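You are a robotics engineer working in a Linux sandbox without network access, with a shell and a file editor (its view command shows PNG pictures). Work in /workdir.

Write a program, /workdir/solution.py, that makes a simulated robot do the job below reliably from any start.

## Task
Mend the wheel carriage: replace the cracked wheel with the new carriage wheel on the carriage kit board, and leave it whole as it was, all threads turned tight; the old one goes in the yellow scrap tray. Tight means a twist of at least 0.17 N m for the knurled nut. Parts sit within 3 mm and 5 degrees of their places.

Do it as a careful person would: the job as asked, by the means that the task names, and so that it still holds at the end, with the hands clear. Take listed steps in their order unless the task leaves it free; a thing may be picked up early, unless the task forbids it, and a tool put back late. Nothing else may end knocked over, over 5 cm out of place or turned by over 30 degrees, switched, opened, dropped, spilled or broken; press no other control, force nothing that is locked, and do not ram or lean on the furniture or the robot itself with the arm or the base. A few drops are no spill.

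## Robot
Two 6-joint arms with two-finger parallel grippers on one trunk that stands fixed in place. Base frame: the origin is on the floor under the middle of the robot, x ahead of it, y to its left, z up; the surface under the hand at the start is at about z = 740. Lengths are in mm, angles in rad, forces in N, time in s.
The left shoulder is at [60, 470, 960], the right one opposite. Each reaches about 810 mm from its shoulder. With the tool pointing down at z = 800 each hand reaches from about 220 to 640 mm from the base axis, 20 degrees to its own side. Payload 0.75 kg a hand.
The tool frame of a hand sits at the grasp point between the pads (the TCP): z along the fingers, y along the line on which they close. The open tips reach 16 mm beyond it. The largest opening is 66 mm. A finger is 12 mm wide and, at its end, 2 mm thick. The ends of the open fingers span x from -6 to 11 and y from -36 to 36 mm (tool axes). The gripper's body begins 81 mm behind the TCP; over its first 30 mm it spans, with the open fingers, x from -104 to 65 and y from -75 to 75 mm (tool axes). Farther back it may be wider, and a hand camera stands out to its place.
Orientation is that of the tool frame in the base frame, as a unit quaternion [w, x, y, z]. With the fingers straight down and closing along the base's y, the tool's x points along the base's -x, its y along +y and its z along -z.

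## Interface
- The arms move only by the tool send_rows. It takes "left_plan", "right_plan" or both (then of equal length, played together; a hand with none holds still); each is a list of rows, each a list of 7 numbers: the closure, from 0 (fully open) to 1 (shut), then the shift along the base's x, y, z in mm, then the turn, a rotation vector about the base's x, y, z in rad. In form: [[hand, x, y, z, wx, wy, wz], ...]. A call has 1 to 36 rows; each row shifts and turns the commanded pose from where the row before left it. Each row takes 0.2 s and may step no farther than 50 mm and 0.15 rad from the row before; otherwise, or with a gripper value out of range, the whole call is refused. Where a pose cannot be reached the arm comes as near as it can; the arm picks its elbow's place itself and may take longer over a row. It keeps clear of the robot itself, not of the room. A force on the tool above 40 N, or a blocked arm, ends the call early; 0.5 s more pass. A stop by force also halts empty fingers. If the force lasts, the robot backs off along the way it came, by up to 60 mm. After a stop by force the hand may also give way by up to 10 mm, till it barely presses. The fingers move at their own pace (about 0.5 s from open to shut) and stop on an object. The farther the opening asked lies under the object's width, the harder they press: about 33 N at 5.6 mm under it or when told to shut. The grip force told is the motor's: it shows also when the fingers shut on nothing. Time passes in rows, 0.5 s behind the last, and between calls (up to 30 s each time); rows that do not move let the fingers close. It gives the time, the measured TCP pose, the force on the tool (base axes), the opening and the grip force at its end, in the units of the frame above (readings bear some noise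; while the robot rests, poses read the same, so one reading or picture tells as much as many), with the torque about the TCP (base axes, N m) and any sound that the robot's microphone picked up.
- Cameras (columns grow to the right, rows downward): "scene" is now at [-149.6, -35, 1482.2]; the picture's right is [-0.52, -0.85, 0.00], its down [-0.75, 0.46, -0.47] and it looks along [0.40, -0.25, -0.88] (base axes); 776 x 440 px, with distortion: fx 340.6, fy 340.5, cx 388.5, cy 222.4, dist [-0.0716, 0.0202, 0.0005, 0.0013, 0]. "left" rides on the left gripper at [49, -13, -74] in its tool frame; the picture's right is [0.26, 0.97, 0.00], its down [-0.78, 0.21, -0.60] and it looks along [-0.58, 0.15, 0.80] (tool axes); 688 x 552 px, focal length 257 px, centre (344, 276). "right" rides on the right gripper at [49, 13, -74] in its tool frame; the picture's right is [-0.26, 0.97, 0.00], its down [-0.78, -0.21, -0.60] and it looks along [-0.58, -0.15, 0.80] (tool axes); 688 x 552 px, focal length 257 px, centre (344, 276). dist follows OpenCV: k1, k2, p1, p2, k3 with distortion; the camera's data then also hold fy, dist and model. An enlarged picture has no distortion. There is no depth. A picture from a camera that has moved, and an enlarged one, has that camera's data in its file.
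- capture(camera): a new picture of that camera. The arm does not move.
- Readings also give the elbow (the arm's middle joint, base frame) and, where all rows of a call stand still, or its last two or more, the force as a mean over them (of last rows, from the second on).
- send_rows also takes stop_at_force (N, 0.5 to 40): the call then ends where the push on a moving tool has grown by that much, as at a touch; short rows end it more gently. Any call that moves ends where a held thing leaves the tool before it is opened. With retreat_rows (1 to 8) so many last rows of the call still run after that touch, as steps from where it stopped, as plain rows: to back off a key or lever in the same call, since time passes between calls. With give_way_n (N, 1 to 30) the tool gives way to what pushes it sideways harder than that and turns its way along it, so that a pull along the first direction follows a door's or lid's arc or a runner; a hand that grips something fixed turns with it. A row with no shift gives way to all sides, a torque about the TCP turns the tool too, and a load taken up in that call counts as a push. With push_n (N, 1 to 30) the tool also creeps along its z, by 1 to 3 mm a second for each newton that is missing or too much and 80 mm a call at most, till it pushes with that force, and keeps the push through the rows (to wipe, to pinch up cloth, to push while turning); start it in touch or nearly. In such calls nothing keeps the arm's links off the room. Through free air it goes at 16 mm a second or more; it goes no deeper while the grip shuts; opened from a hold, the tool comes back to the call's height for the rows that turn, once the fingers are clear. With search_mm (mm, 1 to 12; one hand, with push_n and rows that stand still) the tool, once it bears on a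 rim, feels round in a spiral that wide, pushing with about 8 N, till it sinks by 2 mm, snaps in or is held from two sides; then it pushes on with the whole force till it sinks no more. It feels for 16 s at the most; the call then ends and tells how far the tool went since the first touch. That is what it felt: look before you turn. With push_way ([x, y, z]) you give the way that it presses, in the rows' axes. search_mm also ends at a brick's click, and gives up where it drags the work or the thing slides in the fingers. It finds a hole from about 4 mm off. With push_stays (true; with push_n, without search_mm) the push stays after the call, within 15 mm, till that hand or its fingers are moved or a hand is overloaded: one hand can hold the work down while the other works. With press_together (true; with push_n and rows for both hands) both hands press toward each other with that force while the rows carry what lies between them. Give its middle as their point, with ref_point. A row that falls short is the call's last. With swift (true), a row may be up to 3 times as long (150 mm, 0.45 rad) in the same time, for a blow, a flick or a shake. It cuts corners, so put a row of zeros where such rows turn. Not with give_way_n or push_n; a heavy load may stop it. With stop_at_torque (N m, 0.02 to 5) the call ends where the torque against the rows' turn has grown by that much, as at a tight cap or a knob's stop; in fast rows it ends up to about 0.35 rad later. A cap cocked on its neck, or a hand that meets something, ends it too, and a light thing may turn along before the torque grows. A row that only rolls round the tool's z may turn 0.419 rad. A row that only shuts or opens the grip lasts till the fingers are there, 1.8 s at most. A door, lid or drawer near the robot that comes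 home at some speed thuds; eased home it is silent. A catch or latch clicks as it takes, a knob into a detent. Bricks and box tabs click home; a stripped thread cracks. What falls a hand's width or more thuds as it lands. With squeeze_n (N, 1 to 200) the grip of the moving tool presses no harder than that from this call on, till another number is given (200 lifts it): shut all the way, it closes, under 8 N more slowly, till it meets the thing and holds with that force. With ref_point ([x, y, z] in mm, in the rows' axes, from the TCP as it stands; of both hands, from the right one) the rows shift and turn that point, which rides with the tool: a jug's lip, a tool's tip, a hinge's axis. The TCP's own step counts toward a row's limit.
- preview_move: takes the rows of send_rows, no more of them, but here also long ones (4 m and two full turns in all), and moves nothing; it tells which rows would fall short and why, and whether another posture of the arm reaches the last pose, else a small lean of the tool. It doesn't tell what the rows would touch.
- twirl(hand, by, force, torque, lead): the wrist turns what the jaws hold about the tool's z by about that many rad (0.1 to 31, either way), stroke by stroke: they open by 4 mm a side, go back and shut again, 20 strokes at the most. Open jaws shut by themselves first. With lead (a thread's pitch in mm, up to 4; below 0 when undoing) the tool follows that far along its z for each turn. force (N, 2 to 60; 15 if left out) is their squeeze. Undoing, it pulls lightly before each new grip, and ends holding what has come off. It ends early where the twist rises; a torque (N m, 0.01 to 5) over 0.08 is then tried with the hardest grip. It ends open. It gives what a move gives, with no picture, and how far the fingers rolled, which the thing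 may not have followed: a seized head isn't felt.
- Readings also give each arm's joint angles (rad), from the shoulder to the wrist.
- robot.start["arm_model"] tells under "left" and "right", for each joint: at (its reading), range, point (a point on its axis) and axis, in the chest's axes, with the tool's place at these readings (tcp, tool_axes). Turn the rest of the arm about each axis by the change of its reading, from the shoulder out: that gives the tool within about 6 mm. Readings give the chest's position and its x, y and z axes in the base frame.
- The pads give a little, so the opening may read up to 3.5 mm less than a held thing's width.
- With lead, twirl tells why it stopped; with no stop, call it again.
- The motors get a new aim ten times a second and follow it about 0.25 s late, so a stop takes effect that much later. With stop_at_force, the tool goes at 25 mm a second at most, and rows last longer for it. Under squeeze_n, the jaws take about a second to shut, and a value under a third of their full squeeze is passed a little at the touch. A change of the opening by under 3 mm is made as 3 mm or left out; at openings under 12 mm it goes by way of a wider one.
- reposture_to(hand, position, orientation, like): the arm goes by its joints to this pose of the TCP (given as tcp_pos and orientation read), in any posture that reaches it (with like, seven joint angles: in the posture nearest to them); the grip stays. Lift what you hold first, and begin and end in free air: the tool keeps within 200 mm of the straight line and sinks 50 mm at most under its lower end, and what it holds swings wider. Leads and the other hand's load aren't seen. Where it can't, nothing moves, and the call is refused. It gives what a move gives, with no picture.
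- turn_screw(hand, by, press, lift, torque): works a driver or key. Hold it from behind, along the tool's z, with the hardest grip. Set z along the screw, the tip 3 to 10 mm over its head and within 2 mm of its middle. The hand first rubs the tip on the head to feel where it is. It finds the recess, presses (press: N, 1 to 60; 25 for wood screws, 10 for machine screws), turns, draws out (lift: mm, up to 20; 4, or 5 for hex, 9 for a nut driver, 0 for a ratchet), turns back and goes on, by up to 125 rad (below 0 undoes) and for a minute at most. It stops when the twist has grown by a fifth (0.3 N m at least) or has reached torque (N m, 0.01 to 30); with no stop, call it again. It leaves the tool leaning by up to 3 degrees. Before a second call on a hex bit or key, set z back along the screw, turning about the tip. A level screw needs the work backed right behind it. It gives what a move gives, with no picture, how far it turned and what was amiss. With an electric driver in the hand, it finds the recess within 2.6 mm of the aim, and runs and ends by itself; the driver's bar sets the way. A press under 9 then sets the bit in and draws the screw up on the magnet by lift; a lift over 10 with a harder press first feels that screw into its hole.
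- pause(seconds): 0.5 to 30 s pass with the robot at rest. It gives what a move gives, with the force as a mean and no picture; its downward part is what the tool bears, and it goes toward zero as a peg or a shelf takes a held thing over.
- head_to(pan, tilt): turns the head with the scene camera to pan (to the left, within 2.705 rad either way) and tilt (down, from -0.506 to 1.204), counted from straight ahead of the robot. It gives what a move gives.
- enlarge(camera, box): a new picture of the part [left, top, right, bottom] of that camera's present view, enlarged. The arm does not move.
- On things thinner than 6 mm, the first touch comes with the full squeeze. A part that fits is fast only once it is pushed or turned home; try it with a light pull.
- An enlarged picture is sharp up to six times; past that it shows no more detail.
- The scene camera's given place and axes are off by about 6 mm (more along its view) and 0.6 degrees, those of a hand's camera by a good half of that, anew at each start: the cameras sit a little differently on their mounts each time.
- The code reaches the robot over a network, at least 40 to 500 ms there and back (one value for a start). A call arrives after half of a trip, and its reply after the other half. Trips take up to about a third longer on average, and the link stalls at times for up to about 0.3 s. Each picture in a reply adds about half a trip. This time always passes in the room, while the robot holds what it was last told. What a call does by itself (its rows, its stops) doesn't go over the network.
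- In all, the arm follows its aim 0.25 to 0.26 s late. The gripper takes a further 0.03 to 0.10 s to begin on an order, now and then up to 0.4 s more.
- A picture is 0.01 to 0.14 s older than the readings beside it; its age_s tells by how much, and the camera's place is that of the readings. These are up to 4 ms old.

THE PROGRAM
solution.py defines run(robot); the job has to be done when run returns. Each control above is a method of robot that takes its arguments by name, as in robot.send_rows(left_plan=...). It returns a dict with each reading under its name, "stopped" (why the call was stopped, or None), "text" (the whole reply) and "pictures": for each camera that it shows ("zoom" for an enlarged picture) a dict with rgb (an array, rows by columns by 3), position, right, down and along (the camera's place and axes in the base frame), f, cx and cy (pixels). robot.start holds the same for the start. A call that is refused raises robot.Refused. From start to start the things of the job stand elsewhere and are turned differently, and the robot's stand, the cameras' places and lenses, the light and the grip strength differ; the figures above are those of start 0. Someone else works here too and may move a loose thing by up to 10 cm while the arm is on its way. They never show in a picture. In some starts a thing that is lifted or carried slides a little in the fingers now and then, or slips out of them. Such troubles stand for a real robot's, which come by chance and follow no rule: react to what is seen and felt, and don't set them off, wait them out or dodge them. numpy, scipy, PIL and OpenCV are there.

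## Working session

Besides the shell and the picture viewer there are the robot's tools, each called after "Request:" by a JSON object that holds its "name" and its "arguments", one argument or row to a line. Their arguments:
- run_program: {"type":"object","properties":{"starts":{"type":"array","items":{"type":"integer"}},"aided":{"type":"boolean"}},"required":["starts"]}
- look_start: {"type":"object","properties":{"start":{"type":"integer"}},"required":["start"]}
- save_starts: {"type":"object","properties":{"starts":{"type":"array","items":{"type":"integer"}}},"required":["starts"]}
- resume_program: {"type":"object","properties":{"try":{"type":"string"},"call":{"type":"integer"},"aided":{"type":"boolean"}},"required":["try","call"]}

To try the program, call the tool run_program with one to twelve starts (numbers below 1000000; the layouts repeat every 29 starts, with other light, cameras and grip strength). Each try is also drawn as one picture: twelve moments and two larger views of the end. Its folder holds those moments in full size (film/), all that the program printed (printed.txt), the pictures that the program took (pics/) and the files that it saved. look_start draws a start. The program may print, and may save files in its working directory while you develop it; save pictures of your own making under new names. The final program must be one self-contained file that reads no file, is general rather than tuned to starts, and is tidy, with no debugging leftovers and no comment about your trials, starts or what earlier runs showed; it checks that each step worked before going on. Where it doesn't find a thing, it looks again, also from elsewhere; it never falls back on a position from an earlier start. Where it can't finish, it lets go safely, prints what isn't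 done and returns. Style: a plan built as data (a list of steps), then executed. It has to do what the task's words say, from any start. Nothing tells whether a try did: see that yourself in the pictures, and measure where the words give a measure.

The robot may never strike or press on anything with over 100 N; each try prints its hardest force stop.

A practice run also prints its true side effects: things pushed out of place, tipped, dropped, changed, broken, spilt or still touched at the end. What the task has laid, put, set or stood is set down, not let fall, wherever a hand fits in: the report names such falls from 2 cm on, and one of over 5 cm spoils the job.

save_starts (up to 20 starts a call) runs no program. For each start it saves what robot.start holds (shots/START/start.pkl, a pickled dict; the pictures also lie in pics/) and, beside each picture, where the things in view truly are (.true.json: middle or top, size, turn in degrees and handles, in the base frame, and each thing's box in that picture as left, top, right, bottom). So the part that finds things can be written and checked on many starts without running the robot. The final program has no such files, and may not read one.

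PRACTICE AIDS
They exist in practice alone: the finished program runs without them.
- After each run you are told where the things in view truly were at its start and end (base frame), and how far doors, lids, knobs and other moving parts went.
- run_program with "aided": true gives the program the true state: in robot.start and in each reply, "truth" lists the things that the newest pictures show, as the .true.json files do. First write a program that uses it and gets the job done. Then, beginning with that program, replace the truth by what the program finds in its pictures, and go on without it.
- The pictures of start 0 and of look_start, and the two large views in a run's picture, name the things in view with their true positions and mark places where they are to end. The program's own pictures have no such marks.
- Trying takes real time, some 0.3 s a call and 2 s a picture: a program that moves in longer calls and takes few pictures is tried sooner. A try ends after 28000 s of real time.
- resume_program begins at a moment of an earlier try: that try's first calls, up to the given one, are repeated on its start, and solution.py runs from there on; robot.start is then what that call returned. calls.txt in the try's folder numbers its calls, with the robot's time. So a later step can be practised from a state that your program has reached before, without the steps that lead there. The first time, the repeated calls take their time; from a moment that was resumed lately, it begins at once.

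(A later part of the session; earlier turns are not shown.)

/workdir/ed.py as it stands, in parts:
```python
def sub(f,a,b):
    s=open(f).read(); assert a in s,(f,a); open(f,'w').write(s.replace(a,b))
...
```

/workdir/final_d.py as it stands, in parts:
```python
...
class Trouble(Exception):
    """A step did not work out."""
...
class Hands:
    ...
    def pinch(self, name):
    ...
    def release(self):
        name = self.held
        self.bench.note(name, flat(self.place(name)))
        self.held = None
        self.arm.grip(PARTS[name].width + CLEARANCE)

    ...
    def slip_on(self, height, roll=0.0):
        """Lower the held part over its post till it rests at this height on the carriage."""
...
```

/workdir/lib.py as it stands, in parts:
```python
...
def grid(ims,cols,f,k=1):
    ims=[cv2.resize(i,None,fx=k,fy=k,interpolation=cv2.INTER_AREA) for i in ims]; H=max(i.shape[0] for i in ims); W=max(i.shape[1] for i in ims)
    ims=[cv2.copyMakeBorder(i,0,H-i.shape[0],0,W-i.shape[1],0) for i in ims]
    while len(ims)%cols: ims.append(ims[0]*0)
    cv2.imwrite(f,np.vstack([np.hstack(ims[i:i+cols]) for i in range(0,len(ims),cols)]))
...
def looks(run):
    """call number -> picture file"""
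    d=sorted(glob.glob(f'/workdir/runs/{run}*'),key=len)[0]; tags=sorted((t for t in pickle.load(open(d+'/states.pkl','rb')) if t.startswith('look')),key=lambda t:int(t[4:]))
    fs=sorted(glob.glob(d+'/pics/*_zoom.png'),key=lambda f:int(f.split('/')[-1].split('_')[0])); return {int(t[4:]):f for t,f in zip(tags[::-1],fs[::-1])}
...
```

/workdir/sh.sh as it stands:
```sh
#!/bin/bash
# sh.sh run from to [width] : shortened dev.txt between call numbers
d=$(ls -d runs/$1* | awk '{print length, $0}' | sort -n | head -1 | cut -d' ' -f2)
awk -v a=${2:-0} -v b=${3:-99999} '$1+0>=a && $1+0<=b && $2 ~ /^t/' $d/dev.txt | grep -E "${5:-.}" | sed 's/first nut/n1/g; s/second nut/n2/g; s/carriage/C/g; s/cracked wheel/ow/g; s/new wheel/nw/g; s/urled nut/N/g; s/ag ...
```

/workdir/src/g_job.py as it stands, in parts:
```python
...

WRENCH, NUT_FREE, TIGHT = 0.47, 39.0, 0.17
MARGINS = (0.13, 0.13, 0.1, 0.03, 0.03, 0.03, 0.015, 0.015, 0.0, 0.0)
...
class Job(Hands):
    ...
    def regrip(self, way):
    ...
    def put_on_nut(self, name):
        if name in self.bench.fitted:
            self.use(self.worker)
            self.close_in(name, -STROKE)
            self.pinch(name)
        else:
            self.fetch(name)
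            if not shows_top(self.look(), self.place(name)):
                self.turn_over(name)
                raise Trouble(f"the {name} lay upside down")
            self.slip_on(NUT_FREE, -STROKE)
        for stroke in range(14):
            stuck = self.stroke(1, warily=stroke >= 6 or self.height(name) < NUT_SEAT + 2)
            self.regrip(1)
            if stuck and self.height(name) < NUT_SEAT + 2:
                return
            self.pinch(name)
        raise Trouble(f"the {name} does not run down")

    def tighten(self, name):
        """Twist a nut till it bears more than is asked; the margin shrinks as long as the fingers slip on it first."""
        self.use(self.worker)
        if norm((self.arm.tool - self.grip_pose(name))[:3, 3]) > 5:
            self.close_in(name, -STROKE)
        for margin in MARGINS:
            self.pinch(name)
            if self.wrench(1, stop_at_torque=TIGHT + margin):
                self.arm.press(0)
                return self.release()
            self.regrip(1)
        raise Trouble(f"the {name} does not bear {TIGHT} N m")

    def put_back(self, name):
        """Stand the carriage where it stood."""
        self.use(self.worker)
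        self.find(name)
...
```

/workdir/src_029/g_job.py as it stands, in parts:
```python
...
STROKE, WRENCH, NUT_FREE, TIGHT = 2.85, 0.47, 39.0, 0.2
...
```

```bash
cd /workdir && cat ed.py && cat > p4.py <<'E'
from ed import *
sub(G, '''            self.slip_on(NUT_FREE, -STROKE)
        for stroke in range(14):
''', '''            self.slip_on(NUT_FREE, -STROKE)
        self.run_down(name)

    def run_down(self, name):
        """Turn the held nut stroke by stroke till it sticks on the cover."""
        for stroke in range(14):
''')
sub(G, '''                return self.release()
            self.regrip(1)
        raise Trouble(f"the {name} does not bear {TIGHT} N m")''', '''                return self.release()
            runs_free = self.arm.torque[2] < FREE_TWIST
            self.regrip(1)
            if runs_free:
                self.pinch(name)
                self.run_down(name)
        raise Trouble(f"the {name} does not bear {TIGHT} N m")''')
sub(G, 'WRENCH, NUT_FREE, TIGHT = 0.47, 39.0, 0.17', 'WRENCH, NUT_FREE, FREE_TWIST, TIGHT = 0.47, 39.0, 0.15, 0.17')
E
python3 p4.py && grep -n -A32 "def run_down" src/g_job.py; cat mk.py
```

```text
def sub(f,a,b):
    s=open(f).read(); assert a in s,(f,a); open(f,'w').write(s.replace(a,b))
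def between(f,a,b,new):
    s=open(f).read(); i=s.index(a); j=s.index(b,i) if b else len(s); open(f,'w').write(s[:i]+new+s[j:])
A,B,C,D,E,F,G=['/workdir/src/'+x for x in('a_head.py','b_arm.py','c_vision.py','d_parts.py','e_bench.py','f_hands.py','g_job.py')]
189:    def run_down(self, name):
190-        """Turn the held nut stroke by stroke till it sticks on the cover."""
191-        for stroke in range(14):
192-            stuck = self.stroke(1, warily=stroke >= 6 or self.height(name) < NUT_SEAT + 2)
193-            self.regrip(1)
194-            if stuck and self.height(name) < NUT_SEAT + 2:
195-                return
196-            self.pinch(name)
197-        raise Trouble(f"the {name} does not run down")
198-
199-    def tighten(self, name):
200-        """Twist a nut till it bears more than is asked; the margin shrinks as long as the fingers slip on it first."""
201-        self.use(self.worker)
202-        if norm((self.arm.tool - self.grip_pose(name))[:3, 3]) > 5:
203-            self.close_in(name, -STROKE)
204-        for margin in MARGINS:
205-            self.pinch(name)
206-            if self.wrench(1, stop_at_torque=TIGHT + margin):
207-                self.arm.press(0)
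208-                return self.release()
209-            runs_free = self.arm.torque[2] < FREE_TWIST
210-            self.regrip(1)
211-            if runs_free:
212-                self.pinch(name)
213-                self.run_down(name)
214-        raise Trouble(f"the {name} does not bear {TIGHT} N m")
215-
216-    def put_back(self, name):
217-        """Stand the carriage where it stood."""
218-        self.use(self.worker)
219-        self.find(name)
220-        home = aligned(self.home, self.place(name))
221-        moved = inverse(home) @ self.place(name)
# python3 mk.py [extra.py] [run tag [first [last]]]
import sys,glob,pickle,base64
a=sys.argv[1:]; s=''.join(open(f).read() for f in sorted(glob.glob('src/*.py')))+open('dev.py').read()
while a and a[0].endswith('.py'): s+=open(a.pop(0)).read()
if a:
    d=sorted(glob.glob('runs/'+a[0]+'*'),key=len)[0]; b=pickle.load(open(d+'/states.pkl','rb'))[a[1]]
    first=int(a[2]) if len(a)>2 else int(a[1][4:]); s+='\nSTATE=%r; FIRST=%d; LAST=%d\n'%(base64.b64encode(b),first,int(a[3]) if len(a)>3 else 99); print(d,'resume at call',pickle.loads(b)['n'])
    import re; s0=re.search(r'start\d+',d).group(0); src=[f for x in sorted(glob.glob('runs/*_'+s0)) if glob.glob(x+'/dev.txt') and x<=d and open(x+'/dev.txt').readline().startswith('0 ') for f in sorted(glob.glob(x+'/pics/*_zoom.png'),key=lambda f:int(f.split('/')[-1].split('_')[0]))[:1]][-1]
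    s+='IMAGE=%r\n'%base64.b64encode(open(src,'rb').read()); print(src)
open('solution.py','w').write(s); compile(s,'s','exec')
```

```bash
cd /workdir && ./sh.sh 058_start147 385 620 200 "TROUBLE|sight|pick|pinch|roll |TXT|===|see" | cut -c1-190 | tail -42; ls runs/058_start147 | head
```

```text
530 sight n1 [229. -319. 752.] []
530 sight upended n1 [229. -319. 752.] [('0.41/30', [260.0, -265.0, 740.0])]
532 sight n1 [229. -319. 752.] []
532 sight upended n1 [229. -319. 752.] [('0.42/25', [271.0, -259.0, 752.0])]
534 sight n1 [562. -304. 752.] []
534 sight upended n1 [562. -304. 752.] [('0.81/39', [537.0, -284.0, 751.0]), ('0.82/40', [535.0, -311.0, 752.0])]
536 pick upended n1 0.99 [0.8 0.29 0.8 0.29 0.77 0.31 0.77 0.31 0.73 0.3 0.73 0.3] 35 [534.45 -311.21 751.56] moved [-0.35 -0.36 -0.21] yaw 1.7
536 pick n2 0.01 [0. 0.] 0 [307.27 -152.32 753.51] moved [0. 0. 0.] yaw 53.2
536 roll 0.0
539 see upended n1 0.41/47 [2.07 2.1 -0.77] [-0. -0. -0.8]
544 see upended n1 0.41/56 [2.24 0.51 -3.13] [0. -0.3 3.]
546 pinch upended n1 0.0 [0.28 0. 23.25]
547 TROUBLE the fingers did not close on the upended n1
556 sight n1 [539. -309. 748.] []
556 sight upended n1 [539. -309. 748.] [('0.83/39', [532.0, -233.0, 752.0]), ('0.87/39', [534.0, -311.0, 752.0])]
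558 pick upended n1 0.96 [0.86 0.5 0.86 0.5 0.86 0.36 0.86 0.36 0.75 0.38 0.75 0.38] 37 [535.75 -310.04 751.6] moved [2.03 1.16 -0.28] yaw 0.6
558 pick n2 0.01 [0. 0.] 0 [307.27 -152.32 753.51] moved [0. 0. 0.] yaw 53.2
558 roll 0.0
561 see upended n1 0.44/52 [-0.49 1.77 1.67] [-0. -0.1 2.3]
564 see upended n1 0.41/56 [2.4 -0.26 -4.13] [0. -0.5 2.3]
566 pinch upended n1 0.0 [0.32 0. 22.98]
567 TROUBLE the fingers did not close on the upended n1
578 sight n1 [547. -270. 752.] []
578 sight upended n1 [547. -270. 752.] [('0.77/36', [535.0, -309.0, 750.0]), ('0.78/36', [534.0, -239.0, 752.0])]
580 sight n1 [547. -270. 752.] []
580 sight upended n1 [547. -270. 752.] [('0.77/37', [533.0, -245.0, 752.0]), ('0.84/32', [535.0, -306.0, 749.0])]
582 pick upended n1 0.97 [0.81 0.41 0.81 0.41 0.84 0.41 0.84 0.41 0.8 0.43 0.8 0.43] 37 [534.92 -312.46 747.78] moved [-0.05 -6.26 -1.61] yaw 1.6
582 pick n2 0.06 [0. 0.] 0 [307.27 -152.32 753.51] moved [0. 0. 0.] yaw 53.2
582 roll 0.0
586 see upended n1 0.47/54 [2.92 2.95 0.05] [-0. 0. -1.2]
589 see upended n1 0.40/49 [0.6 -3.78 -1.11] [0. -0.7 -5.7]
591 pinch upended n1 0.0 [-1.68 0. 24.01]
592 TROUBLE the fingers did not close on the upended n1
603 sight n1 [538. -313. 747.] []
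603 sight upended n1 [538. -313. 747.] [('0.80/35', [535.0, -311.0, 752.0]), ('0.83/38', [532.0, -234.0, 752.0])]
605 pick upended n1 0.95 [0.8 0.28 0.8 0.28 0.79 0.26 0.79 0.26 0.76 0.36 0.76 0.36] 33 [533.28 -233.31 751.76] moved [0.88 0.35 -0.01] yaw 0.6
605 pick n2 0.09 [0. 0.] 0 [307.27 -152.32 753.51] moved [0. 0. 0.] yaw 53.2
605 roll 0.0
609 see upended n1 0.40/48 [0.3 -0.72 1.76] [0. -0.1 -2.]
612 see upended n1 0.43/59 [1.58 -1.12 -3.11] [-0. -0.3 -2.8]
614 pinch upended n1 0.0 [0.45 0. 23.]
615 TROUBLE the fingers did not close on the upended n1
calls.txt
dev.txt
film
film.png
log.pkl
pics
printed.txt
solution.py
states.pkl
```

```bash
cd /workdir && cat lib.py | head -70; ./sh.sh 058_start147 383 440 200 | cut -c1-190 | head -40
```

```text
import glob,json,pickle,time
for f in sorted(glob.glob('/workdir/src/*.py')): exec(compile(open(f).read(),f,'exec'))
np.set_printoptions(precision=2,suppress=True,linewidth=220)
def pic(f):
    p=json.load(open(f[:-4]+'.json')); p['rgb']=cv2.imread(f)[...,::-1].copy(); return p
def camera_of(p): return pose(p['position'],turn(turn_of(np.array([p['right'],p['down'],p['along']]).T)))
def draw(view,frame,shapes,im=None):
    if im is None: im=np.clip(view.image[...,::-1],0,255).astype(np.uint8).copy()
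    m=view.match(frame,shapes,3)
    if len(m):
        uv=view.pixels(at(frame,m[:,:3])); r=((uv-m[:,5:7])*m[:,3:5]).sum(1)
        for u,e,w in zip(uv,r,m[:,7]): cv2.circle(im,tuple(np.round(u).astype(int)),1,(0,255,0) if abs(e)<1.5 and w>.2 else (255,0,255),-1)
    return im
def grid(ims,cols,f,k=1):
    ims=[cv2.resize(i,None,fx=k,fy=k,interpolation=cv2.INTER_AREA) for i in ims]; H=max(i.shape[0] for i in ims); W=max(i.shape[1] for i in ims)
    ims=[cv2.copyMakeBorder(i,0,H-i.shape[0],0,W-i.shape[1],0) for i in ims]
    while len(ims)%cols: ims.append(ims[0]*0)
    cv2.imwrite(f,np.vstack([np.hstack(ims[i:i+cols]) for i in range(0,len(ims),cols)]))
def truth(s,name,k=0):
    for c in('scene','right','left'):
        t=[t for t in json.load(open(f'/workdir/shots/{s%29}/pics/000_{c}.true.json'))['things'] if t['name']==name and 'centre' in t and (name!='carriage wheel' or t['centre'][2]<769)]
        if t: return t[k]
def state(run,tag):
    d=sorted(glob.glob(f'/workdir/runs/{run}*'),key=len)[0]; st=pickle.loads(pickle.load(open(d+'/states.pkl','rb'))[tag]); j=object.__new__(Job); j.bench=Bench(); vars(j.bench).update(st['bench']); j.arms=[]
    for x in st['arms']:
        a=object.__new__(Arm); vars(a).update(x); j.arms.append(a)
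    for k,v in st['job'].items(): setattr(j,k,j.arms[v[1]] if isinstance(v,tuple) and v[:1]==('ARM',) else v)
    return j
def looks(run):
    """call number -> picture file"""
    d=sorted(glob.glob(f'/workdir/runs/{run}*'),key=len)[0]; tags=sorted((t for t in pickle.load(open(d+'/states.pkl','rb')) if t.startswith('look')),key=lambda t:int(t[4:]))
    fs=sorted(glob.glob(d+'/pics/*_zoom.png'),key=lambda f:int(f.split('/')[-1].split('_')[0])); return {int(t[4:]):f for t,f in zip(tags[::-1],fs[::-1])}
class Fake:
    def __init__(s,f): s.f=f
    def enlarge(s,**k): return {'pictures':{'zoom':pic(s.f)}}
    def say(s,*a): print(*a)
def at_look(run,n):
    j=state(run,'look%03d'%n); j.robot=Fake(looks(run)[n]); return j
383 pinch n1 22.9 [0.15 0. 17.11]
385 see n1 0.93/65 [-0.1 -0.01 -0.07] [-0.1 0.1 -0.3]
389 DROPPED n1
390 TROUBLE what the fingers held has slipped
396 spot tray [('0.89', [351.0, -237.0]), ('0.46', [327.0, -192.0]), ('0.35', [366.0, -285.0])]
396 spot C [('0.78', [345.0, -54.0]), ('0.27', [327.0, -108.0]), ('0.13', [375.0, 6.0])]
396 spot n2 [('1.00', [310.0, -157.0]), ('0.59', [526.0, -228.0]), ('0.49', [528.0, -310.0])]
396 spot n1 [('0.59', [526.0, -228.0]), ('0.49', [529.0, -312.0]), ('0.48', [528.0, -273.0])]
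398 spot tray [('0.88', [351.0, -237.0]), ('0.45', [327.0, -192.0]), ('0.36', [366.0, -285.0])]
398 spot C [('0.76', [345.0, -54.0]), ('0.26', [327.0, -108.0]), ('0.12', [375.0, 6.0])]
398 spot n2 [('1.00', [310.0, -157.0]), ('0.62', [525.0, -228.0]), ('0.49', [528.0, -312.0])]
398 spot n1 [('0.62', [526.0, -229.0]), ('0.49', [529.0, -312.0]), ('0.48', [528.0, -246.0])]
402 sight n1 [356. -3. 752.] [('0.38/28', [362.0, -25.0, 785.0]), ('0.43/24', [372.0, -18.0, 740.0])]
402 sight upended n1 [356. -3. 752.] []
404 sight n1 [356. -3. 752.] [('0.55/28', [376.0, -29.0, 753.0])]
404 sight upended n1 [356. -3. 752.] []
406 sight n1 [356. -3. 752.] [('0.48/28', [355.0, -14.0, 740.0]), ('0.50/31', [361.0, -15.0, 752.0])]
406 sight upended n1 [356. -3. 752.] []
408 sight n1 [356. -3. 752.] []
408 sight upended n1 [356. -3. 752.] []
410 sight n1 [356. -3. 752.] [('0.51/26', [375.0, -29.0, 752.0])]
410 sight upended n1 [356. -3. 752.] []
412 sight n1 [356. -3. 752.] [('0.48/33', [359.0, -20.0, 767.0]), ('0.52/30', [358.0, -13.0, 740.0])]
412 sight upended n1 [356. -3. 752.] []
414 sight n1 [330. 52. 752.] [('0.38/26', [365.0, -24.0, 785.0]), ('0.43/24', [383.0, -24.0, 752.0])]
414 sight upended n1 [330. 52. 752.] []
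416 sight n1 [330. 52. 752.] []
416 sight upended n1 [330. 52. 752.] []
418 sight n1 [330. 52. 752.] []
418 sight upended n1 [330. 52. 752.] []
420 sight n1 [327. -64. 752.] [('0.46/24', [348.0, -44.0, 752.0])]
420 sight upended n1 [327. -64. 752.] []
422 sight n1 [327. -64. 752.] []
422 sight upended n1 [327. -64. 752.] []
424 sight n1 [327. -64. 752.] []
424 sight upended n1 [327. -64. 752.] []
426 sight n1 [424. -53. 752.] [('0.50/35', [355.0, -7.0, 751.0]), ('0.52/34', [353.0, -2.0, 740.0])]
426 sight upended n1 [424. -53. 752.] []
428 sight n1 [424. -53. 752.] []
428 sight upended n1 [424. -53. 752.] []
```

View /workdir/runs/058_start147/film.png

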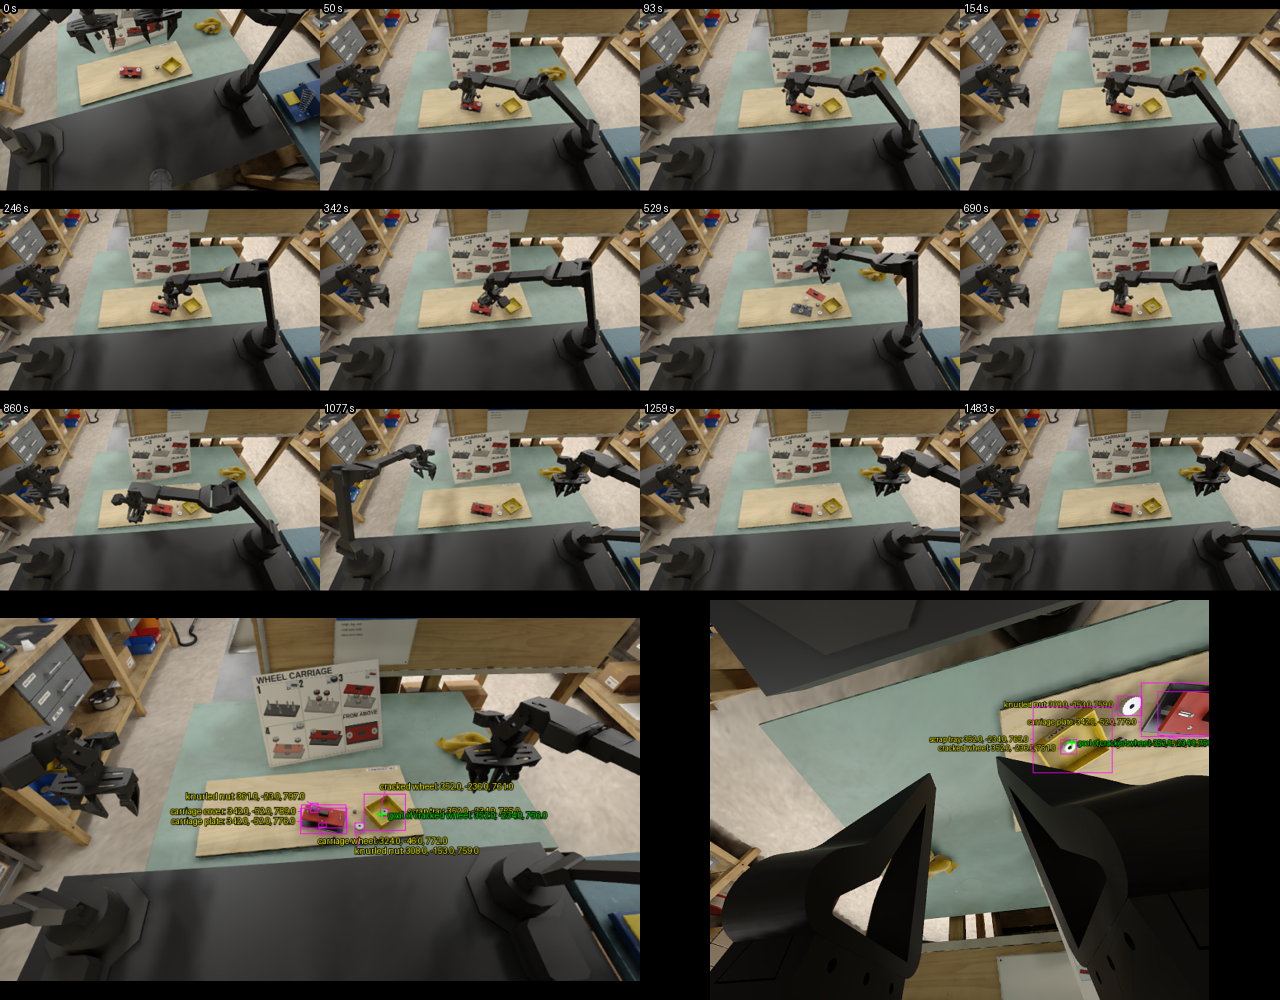

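```bash
cd /workdir && cat > t63.py <<'E'
from lib import *
a=looks('058_start147'); b=looks('058_start151')
print([n for n in sorted(b) if 360<n<570])
ims=[cv2.imread(a[n]) for n in (402,404,406)]
ns=[n for n in sorted(b) if 440<n<490][:3]
print(ns)
ims+=[cv2.imread(b[n]) for n in ns]
grid(ims,3,'v/a.png',0.7)
E
python3 t63.py; ./sh.sh 058_start151 240 570 200 "DROP|TROUBLE|pick|pinch|TXT|===|see |put" | cut -c1-170 | head -50
```

```text
[361, 363, 367, 369, 371, 373, 375, 377, 379, 381, 383, 385, 387, 389, 391, 393, 395, 397, 399, 401, 403, 405, 407, 409, 411, 413, 415, 417, 420, 422, 424, 427, 429, 431, 434, 436, 438, 441, 443, 445, 448, 450, 452, 455, 460, 462, 464, 466, 468, 470, 472, 474, 477, 481, 489, 491, 493, 495, 497, 499, 501, 503, 505, 507, 509, 511, 513, 515, 518, 520, 527, 529, 531, 533, 535, 537, 539, 541, 543, 545, 547, 549, 551, 553, 557, 559]
[441, 443, 445]
241 see ow 0.79/100 [0.21 -0.24 -0.08] [-0. -0.4 0.]
244 DROPPED ow
245 TROUBLE what the fingers held has slipped
304 pick tray 0.80 [0.54 0.65 0.54 0.65 1. 0.65 1. 0.65 1. 0.65 1. 0.65] 205 [448.34 -223.48 751.11] moved [11.84 -0.48 -0.89] yaw 83.7
306 pick tray 0.92 [0.97 0.41 0.97 0.41 0.97 0.42 0.97 0.42 0.97 0.65 0.97 0.65] 214 [452.14 -226.27 753.03] moved [3.8 -2.79 1.03] yaw 83.7
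361 pick C 0.91 [0.96 0.96 0.96] 286 [450.46 105.71 753.57] moved [1.22 -1.05 -0.24] yaw -114.7
361 pick n1 0.81 [0.98 1. 1.] 61 [474.84 218.01 753.38] moved [0.5 0.58 0.13] yaw -1.2
361 pick n2 0.22 [0. 0.] 0 [380.8 137.57 752.87] moved [0. 0. 0.] yaw 46.4
361 pick cover 0.20 [0. 0. 0. 0. 0. 0. 0. 0.] 0 [373.87 205.99 753.11] moved [0. 0. 0.] yaw -161.1
361 pick ow 0.09 [0. 0.] 0 [363.4 22.72 752.] moved [0. 0. 0.] yaw -127.9
361 pick nw 0.03 [0. 0.] 0 [369. -200.5 760.] moved [0. 0. 0.] yaw 0.0
363 pick ow 0.14 [0. 0.03] 3 [369.46 22.15 752.24] moved [6.06 -0.58 0.24] yaw -127.8
363 TROUBLE the ow is not where it was
452 pick upended ow 0.94 [0.71 0.33 0.71 0.33 0.68 0.3 0.68 0.3 0.74 0.25 0.74 0.25] 29 [533.79 -271.47 753.16] moved [-0.99 -0.25 1.51] yaw -2.1
452 pick n1 0.01 [0. 0.] 0 [474.34 217.44 753.25] moved [0. 0. 0.] yaw 53.9
452 pick n2 0.01 [0. 0.] 0 [380.8 137.57 752.87] moved [0. 0. 0.] yaw 46.4
452 pick cover 0.04 [0. 0. 0. 0. 0. 0. 0. 0.] 0 [373.87 205.99 753.11] moved [0. 0. 0.] yaw -161.1
452 pick nw 0.05 [0. 0.] 0 [369. -200.5 760.] moved [0. 0. 0.] yaw 0.0
455 see FAILED upended ow 0.32/32 [0.6 -2.74 -1.98] [0. -0.2 12.9]
455 TROUBLE the upended ow is not where it should be
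474 pick upended ow 0.92 [0.75 0.31 0.75 0.31 0.7 0.34 0.7 0.34 0.68 0.35 0.68 0.35] 33 [533.58 -300.55 752.88] moved [-0.25 0.46 0.81] yaw -1.5
474 pick n1 0.01 [0. 0.] 0 [474.34 217.44 753.25] moved [0. 0. 0.] yaw 53.9
474 pick n2 0.01 [0. 0.] 0 [380.8 137.57 752.87] moved [0. 0. 0.] yaw 46.4
474 pick cover 0.04 [0. 0. 0. 0. 0. 0. 0. 0.] 0 [373.87 205.99 753.11] moved [0. 0. 0.] yaw -161.1
474 pick nw 0.07 [0. 0.] 0 [369. -200.5 760.] moved [0. 0. 0.] yaw 0.0
477 see upended ow 0.39/40 [-0.56 -1.34 -0.36] [0. -0.1 3.7]
481 see upended ow 0.35/42 [2.05 -2.36 -0.68] [0. -0.1 -6.1]
483 pinch upended ow 0.0 [0.13 0. 22.69]
484 TROUBLE the fingers did not close on the upended ow
515 pick upended ow 0.90 [0.58 0.3 0.58 0.3 0.56 0.27 0.56 0.27 0.52 0.31 0.52 0.31 0.7 0.44 0.7 0.44 0.6 0.31 0.6 0.31 0.61 0.33 0.61 0.33] 27 [534.52 -305.71 750.84] mo
515 pick n1 0.01 [0. 0.] 0 [474.34 217.44 753.25] moved [0. 0. 0.] yaw 53.9
515 pick n2 0.01 [0. 0.] 0 [380.8 137.57 752.87] moved [0. 0. 0.] yaw 46.4
515 pick cover 0.04 [0. 0. 0. 0. 0. 0. 0. 0.] 0 [373.87 205.99 753.11] moved [0. 0. 0.] yaw -161.1
515 pick nw 0.07 [0. 0.] 0 [369. -200.5 760.] moved [0. 0. 0.] yaw 0.0
518 see upended ow 0.44/44 [-0.18 1.82 -1.64] [0. -0.1 2.]
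520 see upended ow 0.37/46 [1.33 0.86 -1.39] [0. -0.1 -2.2]
521 pinch upended ow 0.0 [-0.63 0. 23.73]
522 TROUBLE the fingers did not close on the upended ow
553 pick upended ow 0.95 [0.66 0.38 0.66 0.38 0.61 0.33 0.61 0.33 0.56 0.26 0.56 0.26] 25 [536.19 -288.78 751.36] moved [1.72 2.06 -0.22] yaw -10.0
553 pick n1 0.01 [0. 0.] 0 [474.34 217.44 753.25] moved [0. 0. 0.] yaw 53.9
553 pick n2 0.01 [0. 0.] 0 [380.8 137.57 752.87] moved [0. 0. 0.] yaw 46.4
553 pick cover 0.04 [0. 0. 0. 0. 0. 0. 0. 0.] 0 [373.87 205.99 753.11] moved [0. 0. 0.] yaw -161.1
553 pick nw 0.08 [0. 0.] 0 [369. -200.5 760.] moved [0. 0. 0.] yaw 0.0
557 see upended ow 0.37/38 [-1.84 -0.19 0.48] [0. 0. -2.4]
559 see upended ow 0.36/45 [-0.17 0.43 -1.44] [-0. -0.1 -9.6]
561 pinch upended ow 0.0 [-0.22 0. 23.05]
562 TROUBLE the fingers did not close on the upended ow
```

View /workdir/v/a.png

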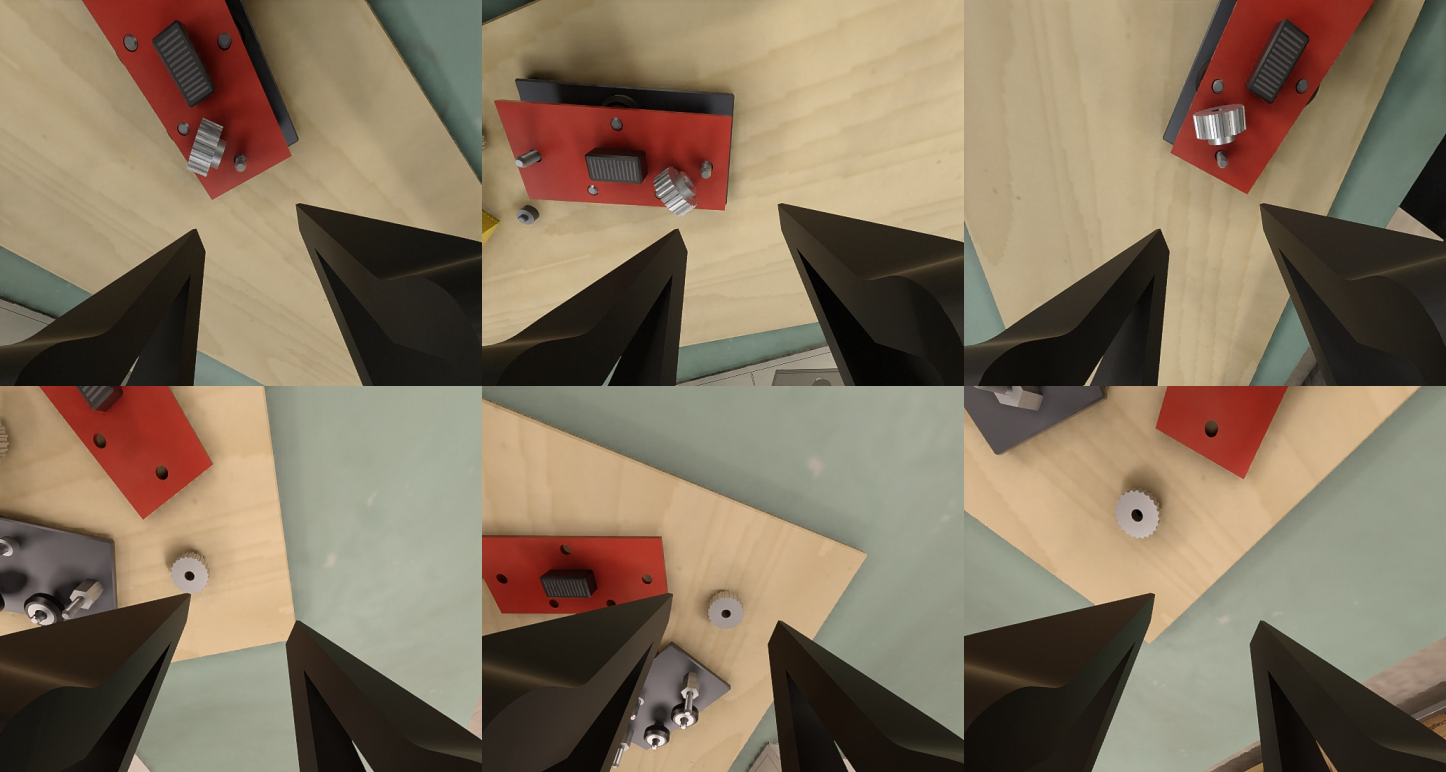

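```bash
cd /workdir && ./sh.sh 058_start151 245 452 200 "sight" | grep -v "\[\]" | cut -c1-150 | head -24; cat > t63.py <<'E'
from lib import *
b=looks('058_start151')
ns=sorted(b)
i=[n for n in ns if n>250][:12]
print(i)
grid([cv2.imread(b[n]) for n in i[2:8]+[361,452,477]],3,'v/a.png',0.6)
E
python3 t63.py
```

```text
255 sight ow [384. -7. 752.] [('0.39/38', [405.0, 68.0, 752.0]), ('0.42/48', [395.0, 64.0, 785.0])]
261 sight ow [370. 82. 752.] [('0.37/28', [407.0, 71.0, 752.0]), ('0.41/36', [396.0, 77.0, 786.0])]
263 sight ow [370. 82. 752.] [('0.41/40', [403.0, 79.0, 785.0]), ('0.41/33', [406.0, 67.0, 740.0])]
265 sight ow [370. 82. 752.] [('0.43/30', [410.0, 74.0, 740.0]), ('0.44/35', [402.0, 74.0, 767.0])]
267 sight ow [452. -12. 752.] [('0.39/36', [407.0, 71.0, 740.0]), ('0.41/44', [403.0, 67.0, 767.0])]
269 sight ow [452. -12. 752.] [('0.37/43', [411.0, 71.0, 784.0]), ('0.42/40', [404.0, 66.0, 740.0])]
271 sight ow [452. -12. 752.] [('0.37/34', [403.0, 62.0, 767.0]), ('0.44/42', [401.0, 58.0, 785.0])]
273 sight ow [455. 66. 752.] [('0.37/37', [405.0, 64.0, 739.0]), ('0.38/46', [410.0, 72.0, 785.0])]
275 sight ow [455. 66. 752.] [('0.32/25', [408.0, 68.0, 752.0]), ('0.34/26', [404.0, 65.0, 740.0])]
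277 sight ow [455. 66. 752.] [('0.37/45', [408.0, 64.0, 785.0]), ('0.43/50', [406.0, 65.0, 767.0])]
281 sight ow [522. -4. 752.] [('0.27/27', [420.0, 83.0, 784.0])]
297 sight ow [454. 193. 752.] [('0.25/28', [419.0, 117.0, 785.0]), ('0.33/37', [413.0, 96.0, 785.0])]
371 sight ow [384. -7. 752.] [('0.40/38', [405.0, 68.0, 752.0]), ('0.41/48', [395.0, 64.0, 785.0])]
375 sight ow [384. -7. 752.] [('0.41/25', [411.0, 78.0, 740.0]), ('0.50/32', [406.0, 71.0, 752.0])]
377 sight ow [370. 82. 752.] [('0.40/29', [410.0, 70.0, 740.0]), ('0.41/34', [401.0, 72.0, 767.0])]
379 sight ow [370. 82. 752.] [('0.36/31', [405.0, 70.0, 752.0]), ('0.38/39', [404.0, 79.0, 784.0])]
381 sight ow [370. 82. 752.] [('0.36/27', [408.0, 74.0, 752.0]), ('0.49/39', [403.0, 73.0, 767.0])]
383 sight ow [452. -12. 752.] [('0.37/35', [406.0, 72.0, 740.0]), ('0.39/42', [403.0, 68.0, 767.0])]
385 sight ow [452. -12. 752.] [('0.38/36', [405.0, 67.0, 740.0]), ('0.40/48', [411.0, 72.0, 785.0])]
387 sight ow [452. -12. 752.] [('0.38/30', [409.0, 76.0, 740.0]), ('0.40/36', [403.0, 62.0, 767.0])]
389 sight ow [455. 66. 752.] [('0.35/35', [403.0, 65.0, 740.0]), ('0.36/47', [408.0, 72.0, 785.0])]
391 sight ow [455. 66. 752.] [('0.31/27', [412.0, 71.0, 767.0]), ('0.31/25', [404.0, 62.0, 740.0])]
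393 sight ow [455. 66. 752.] [('0.32/41', [408.0, 63.0, 785.0]), ('0.40/47', [406.0, 65.0, 767.0])]
413 sight ow [454. 193. 752.] [('0.23/26', [418.0, 117.0, 785.0])]
[251, 253, 255, 257, 259, 261, 263, 265, 267, 269, 271, 273]
```

View /workdir/v/a.png

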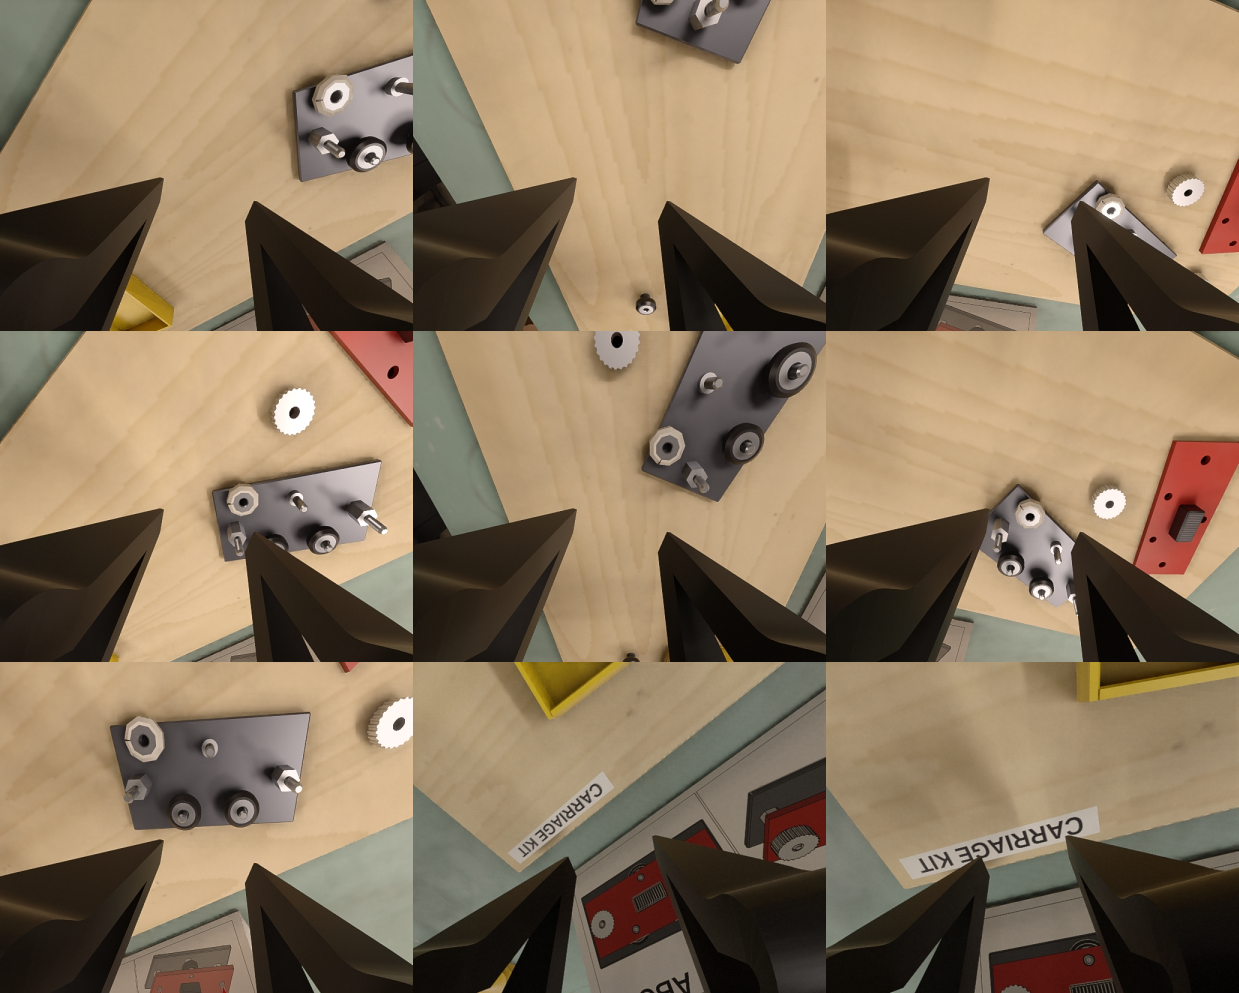

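```bash
cd /workdir && cat src/d_parts.py src/e_bench.py
```

```text
# ---------------------------------------------------------------- the parts, each measured from its foot

BOARD, TABLE = 752.0, 740.0
STUDS = [(-48.0, 0.0), (48.0, 0.0)]
PINS = [(0.0, -19.0), (-20.0, 18.0), (20.0, 18.0)]
WHEEL_SEAT, COVER_SEAT, NUT_SEAT, PIN_TOP, STUD_TOP, PEG_SEAT = 15.0, 27.0, 33.0, 33.5, 48.0, 8.0
TRAY_FLOOR = 4.0
MOUNTS = {"left": pose([48.6, -12.9, -74.3], turn([-0.5438, -0.4185, 1.2639])),
          "right": pose([48.6, 12.9, -74.3], turn([-0.4487, -0.5821, 1.7596]))}


def slab(x, y, *heights):
    return np.array([(i * x, j * y, z) for z in heights for i in (-1, 1) for j in (-1, 1)], float)


def ring(radius, z, middle=(0, 0), count=48):
    angles = np.arange(count) * 2 * np.pi / count
    return np.c_[middle[0] + radius * np.cos(angles), middle[1] + radius * np.sin(angles), np.full(count, z)]


def fence(x, y, z):
    """Points along the sides of a rectangle."""
    return np.array([(i * x, j * y, z) for i in np.linspace(-1, 1, 7) for j in np.linspace(-1, 1, 5)
                     if max(abs(i), abs(j)) == 1], float)


def placed(shapes, x, y, z):
    return [shape._replace(points=shape.points + [x, y, z]) for shape in shapes]


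def finger_shapes(gap, length=1.8):
    tip = np.array([(8.64, 0, TIP), (-1.18, 0, TIP), (8.64, 1.83, TIP), (-1.18, 1.83, TIP)])
    root = np.array([(15.77, 3.34, -20), (-13.56, 3.34, -20), (15.77, 17.15, -20), (-13.56, 17.15, -20)])
    finger = np.vstack([tip, tip + (root - tip) * length]) + [0, gap / 2 - 0.08, 0]
    return [Shape(finger * [1, side, 1], -LIGHT, True) for side in (-1, 1)]


def standing(waist):
    """The pose of a round part on its rim, underside toward x; its waist is the height of the rim's middle."""
    return pose((waist, 0, 12), turn([0, -np.pi / 2, 0]))


def on_rim(faces, body, waist, colour):
    """How a round part looks on its rim, from either end."""
    ends = [Shape(at(spun(yaw) @ standing(waist), face.points), EITHER, False) for yaw in (0, np.pi) for face in faces]
    crown = np.vstack([slab(2, 10, 18), slab(2, 7, 21), slab(2, 2, 24)])
    contrast = -LIGHT if colour == "dark" else [GREY, RED, 0.3 * LIGHT, -0.3 * LIGHT]
    outline = Shape(at(standing(waist), body), contrast, True)
    return Kind([*ends, outline], [(colour, crown)], "not " + colour, HALF_TURN[::3], 0.6)


HALF_TURN = np.arange(0, np.pi, 0.1)
NUT = Kind([Shape(ring(3.3, 14, count=24), -LIGHT, False), Shape(ring(12.2, 14), [GREY, 0.2 * LIGHT], False),
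            Shape(np.vstack([ring(12.5, 0), ring(12.5, 14)]), None, True)],
           [("grey", np.vstack([ring(7, 14, count=6), ring(10, 14, count=12)])), ("not dark", ring(9.5, 14, count=12))],
           "bare", [0], 0.65)
COVER = Kind([Shape(slab(14, 7, 6, 20.5), None, True), *(Shape(ring(2.96, 6, pin, 24), -RED, False) for pin in PINS),
              Shape(slab(60, 26, 0, 6), RED, True)],
             [("red", np.vstack([slab(28, 20, 6), slab(8, 22, 6), slab(38, 21, 6), slab(56, 22, 6), slab(27, 5, 6)]))],
             "bare", HALF_TURN)
PLATE = Kind([Shape(slab(61.65, 33.6, 7), GREY, True)], [("not bare", fence(58, 30, 7))], "bare", HALF_TURN)
TYRE = np.vstack([ring(10.7, 0), ring(11.9, 5.5), ring(10.7, 11)])
TREAD = np.vstack([ring(9.4, 0), ring(11.8, 3.3), ring(11.8, 7.7), ring(9.4, 11)])
WHEEL = Kind([Shape(ring(8.07, 10.7), LIGHT, False), Shape(TYRE, -LIGHT, True)],
             [("grey", ring(5.7, 11, count=10)), ("dark", ring(10.3, 9.5, count=12))], "bare", [0])
CRACKED = Kind([Shape(ring(3.4, 11, count=24), [-LIGHT, -GREY], False), Shape(ring(7.6, 11), [GREY, LIGHT], False),
                Shape(TREAD, EITHER, True)],
               [("grey", ring(5.8, 11, count=10)), ("dark", ring(1.2, 11, count=4))], "not grey", [0])
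IN_TRAY = CRACKED._replace(colours=CRACKED.colours[:1])
POSTS = [Shape(np.vstack([ring(3, z, middle, 12) for z in (COVER_SEAT, top)]), None, True)
         for middles, top in ((STUDS, STUD_TOP), (PINS, PIN_TOP)) for middle in middles]
SPACERS = [shape for stud in STUDS for shape in (
    Shape(ring(7.1, COVER_SEAT, stud, 6), LIGHT, False),
    Shape(np.vstack([ring(7.5, z, stud, 12) for z in (7, COVER_SEAT)]), None, True))]
TRAY = Kind([Shape(slab(45, 40, 0, 26), YELLOW, True)],
            [("yellow", np.vstack([fence(41, 36, 26), fence(25, 20, 26)]))], "not yellow", HALF_TURN)
SCRAP = [Shape(slab(30, 25, TRAY_FLOOR, 15), None, True)]

Part = namedtuple("Part", "kind half height width tips post")
Part.__doc__ = """Half its length and breadth, its height, the width that the fingers close on, how high over
its foot their tips grip it, and how high the post that it goes on stands over the board."""
PARTS = {"first nut": Part(NUT, (12, 12), 14, 24, 3.5, STUD_TOP),
         "second nut": Part(NUT, (12, 12), 14, 24, 3.5, STUD_TOP),
         "cover": Part(COVER, (60, 26), 21, 14, 9, STUD_TOP),
         "cracked wheel": Part(CRACKED, (12, 12), 11, 24, 2, PIN_TOP),
         "new wheel": Part(WHEEL, (12, 12), 22, 24, 2, PIN_TOP),
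         "carriage": Part(PLATE, (62, 34), 48, 14, 36, 0),
         "tray": Part(TRAY, (45, 40), 26, 0, 0, 0),
         "peg": Part(None, (6, 6), 22, 0, 0, 0)}
NUTS = ("first nut", "second nut")
NUT_WAIST = 9.0
ON_RIM = {**dict.fromkeys(NUTS, on_rim(NUT.shapes[1:2], np.vstack([ring(12.5, 4), ring(12.5, 14)]), NUT_WAIST, "grey")),
          "cracked wheel": on_rim(CRACKED.shapes[:-1], TREAD, 5.5, "grey"),
          "new wheel": on_rim(WHEEL.shapes[:-1], TREAD, 5.5, "dark")}
UPENDED = {name: "upended " + name for name in ON_RIM}
PARTS.update({UPENDED[name]: Part(kind, (13, 12), 24, 24, 8, 0) for name, kind in ON_RIM.items()})


def shows_top(view, nut):
    """Whether the face of a nut at this pose is its plain top, and not its underside, which has a collar."""
    spokes = np.stack([ring(radius, 14, count=36) for radius in np.arange(4.6, 10, 0.7)], axis=1)
    light = view.sample(view.pixels(at(nut, spokes))) @ LIGHT
    return np.percentile(np.abs(np.diff(light, 2)).max(axis=1), 70) < 0.14 * np.median(light)


# ---------------------------------------------------------------- where things are

def footprint(name):
    length, breadth = PARTS[name].half
    return np.array([(i * length, j * breadth, 0) for i in np.linspace(-1, 1, 7) for j in np.linspace(-1, 1, 5)])


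def oblong(name):
    return PARTS[name].half[0] > PARTS[name].half[1]


class Bench:
    """The board, the poses of the things lying on it, and those of the parts on the carriage in its frame."""

    def __init__(self):
        self.board, self.board_half, self.places, self.headings = None, None, {}, {}
        self.seats = {"first nut": (*STUDS[0], NUT_SEAT), "second nut": (*STUDS[1], NUT_SEAT),
                      "cover": (0, 0, COVER_SEAT),
                      "cracked wheel": (*PINS[0], WHEEL_SEAT), "new wheel": (*PINS[0], WHEEL_SEAT)}
        self.fitted = {name: pose(seat) for name, seat in self.seats.items() if name != "new wheel"}

    def place(self, name):
        return self.places["carriage"] @ self.fitted[name] if name in self.fitted else self.places[name]

    def on_carriage(self, frame):
        return at(inverse(self.places["carriage"]), frame[:3, 3])

    def on_post(self, name, frame):
        """Whether a thing at this pose is a part with its post through it."""
        return (name in self.seats and norm((self.on_carriage(frame) - self.seats[name])[:2]) < 12
                and self.on_carriage(frame)[2] < PARTS[name].post - 2 and tilt_of(rested(frame)) < 0.01)

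    def forget(self, name):
        self.fitted.pop(name, None)
        self.places.pop(name, None)

    def note(self, name, frame):
        """Note that a thing stays at this pose, on its post or loose."""
        self.forget(name)
        if self.on_post(name, frame):
            x, y, z = self.seats[name]
            self.fitted[name] = pose((x, y, z if name == "cover" else self.on_carriage(frame)[2]))
        else:
            self.places[name] = rested(frame)

    def kind(self, name, blank=None):
        """How a thing looks at present; the blank part of the carriage only hides what is behind it."""
        if name != "carriage":
            return PARTS[name].kind

        def shapes_of(*parts):
            return [shape._replace(contrast=None) if part == blank else shape for part in parts if part in self.fitted
                    for shape in placed(PARTS[part].kind.shapes, *self.fitted[part][:3, 3])]

        if "cover" in self.fitted:
            return Kind(shapes_of(*NUTS, "cover") + PLATE.shapes,
                        [("red", COVER.colours[0][1] + [0, 0, COVER_SEAT]), *PLATE.colours], "bare", HALF_TURN)
        sound = [WHEEL.shapes[0], Shape(TYRE, None, True)]
        wheels = [shape for pin in PINS if pin != self.seats["new wheel"][:2]
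                  for shape in placed(sound, *pin, WHEEL_SEAT)]
        return Kind(POSTS + SPACERS + wheels + shapes_of("cracked wheel", "new wheel") + PLATE.shapes,
                    PLATE.colours, "bare", HALF_TURN)

    def lookalikes(self, name):
        """The poses and shapes of whatever could be taken for this part."""
        skipped = {name, "peg", "carriage", "tray" if name == "cracked wheel" else name}
        rest = copy(self)
        rest.fitted = {part: frame for part, frame in self.fitted.items() if part != name}
        small = [shape for shape in rest.kind("carriage").shapes if np.ptp(shape.points[:, 0]) < 26]
        return [(self.places["carriage"], small), *((frame, SCRAP if other == "tray" else PARTS[other].kind.shapes)
                                                    for other, frame in self.places.items() if other not in skipped)]

    def gap(self, name, points):
        """How far points lie from a thing, seen from above; below zero within it."""
        beyond = np.abs(at(inverse(self.places[name]), points)[..., :2]) - PARTS[name].half
        return norm(np.maximum(beyond, 0)) + np.minimum(beyond.max(axis=-1), 0)

    def inset(self, points):
        """How far inside the board's rim points lie."""
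        return (self.board_half - np.abs(at(inverse(self.board), points)[..., :2])).min(axis=-1)

    def apart(self, name, points):
        """Whether points are clear of the other things, so that this one could lie there."""
        others = set(self.places) - {name, "peg", "tray" if name == "cracked wheel" else name}
        return np.all([self.inset(points) > -70] + [self.gap(other, points) > 6 for other in others], axis=0)

    def ground(self, name, point):
        """The height at which a thing would lie at a point."""
        if name == "cracked wheel" and self.gap("tray", point) < 0:
            return BOARD + TRAY_FLOOR
        return BOARD if self.inset(point) > -5 else TABLE

    def bears(self, name, point):
        """Whether there is something for a round part to lie on at a point."""
        on_carriage = self.gap("carriage", point) < 5 and point[2] < BOARD + STUD_TOP - 4
        return on_carriage or abs(point[2] - self.ground(name, point)) < 7

    def lies_free(self, name):
        """Whether a loose part lies on nothing but the ground, and clear of the carriage."""
        place = self.places[name]
        return place[2, 3] < BOARD + 6 and self.gap("carriage", at(place, footprint(name))).min() > 8

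    def tallest(self, points, without):
        return max([PARTS[name].height for name in self.places
                    if name != without and self.gap(name, points).min() < 18], default=0)

    def room(self, points, without):
        """How far the nearest of some points is from anything that stands as high."""
        return min(np.where(points[:, 2] < BOARD + PARTS[name].height + 3, self.gap(name, points), 99).min()
                   for name in self.places if name != without)

    def free_spot(self, name, near, arms, reach, handles=((0, 0, 0),), turns=(0,)):
        """The cost and pose of the best spot on the board near a pose, where these arms reach the thing's handles."""
        spots, choices = square([*near[:2, 3], BOARD], 45, 6.0).reshape(-1, 1, 3), []
        for angle in turns:
            turned = spun(yaw_of(near) + angle)
            outline, room = spots + at(turned, footprint(name)), 22 if oblong(name) else 32
            lacks = [room - self.gap(other, outline) for other in self.places if other != name]
            lacks += [22 - self.inset(outline)] + [arm.span(spots + at(turned, handles)) - reach for arm in arms]
            cost = sum(np.maximum(lack.max(axis=1) + 3, 3) ** 2 - 9 for lack in lacks)
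            cost += norm(spots[:, 0, :2] - near[:2, 3]) + 30 * abs(angle)
            choices.append((cost.min(), pose(spots[np.argmin(cost), 0]) @ turned))
        return min(choices, key=lambda choice: choice[0])
```

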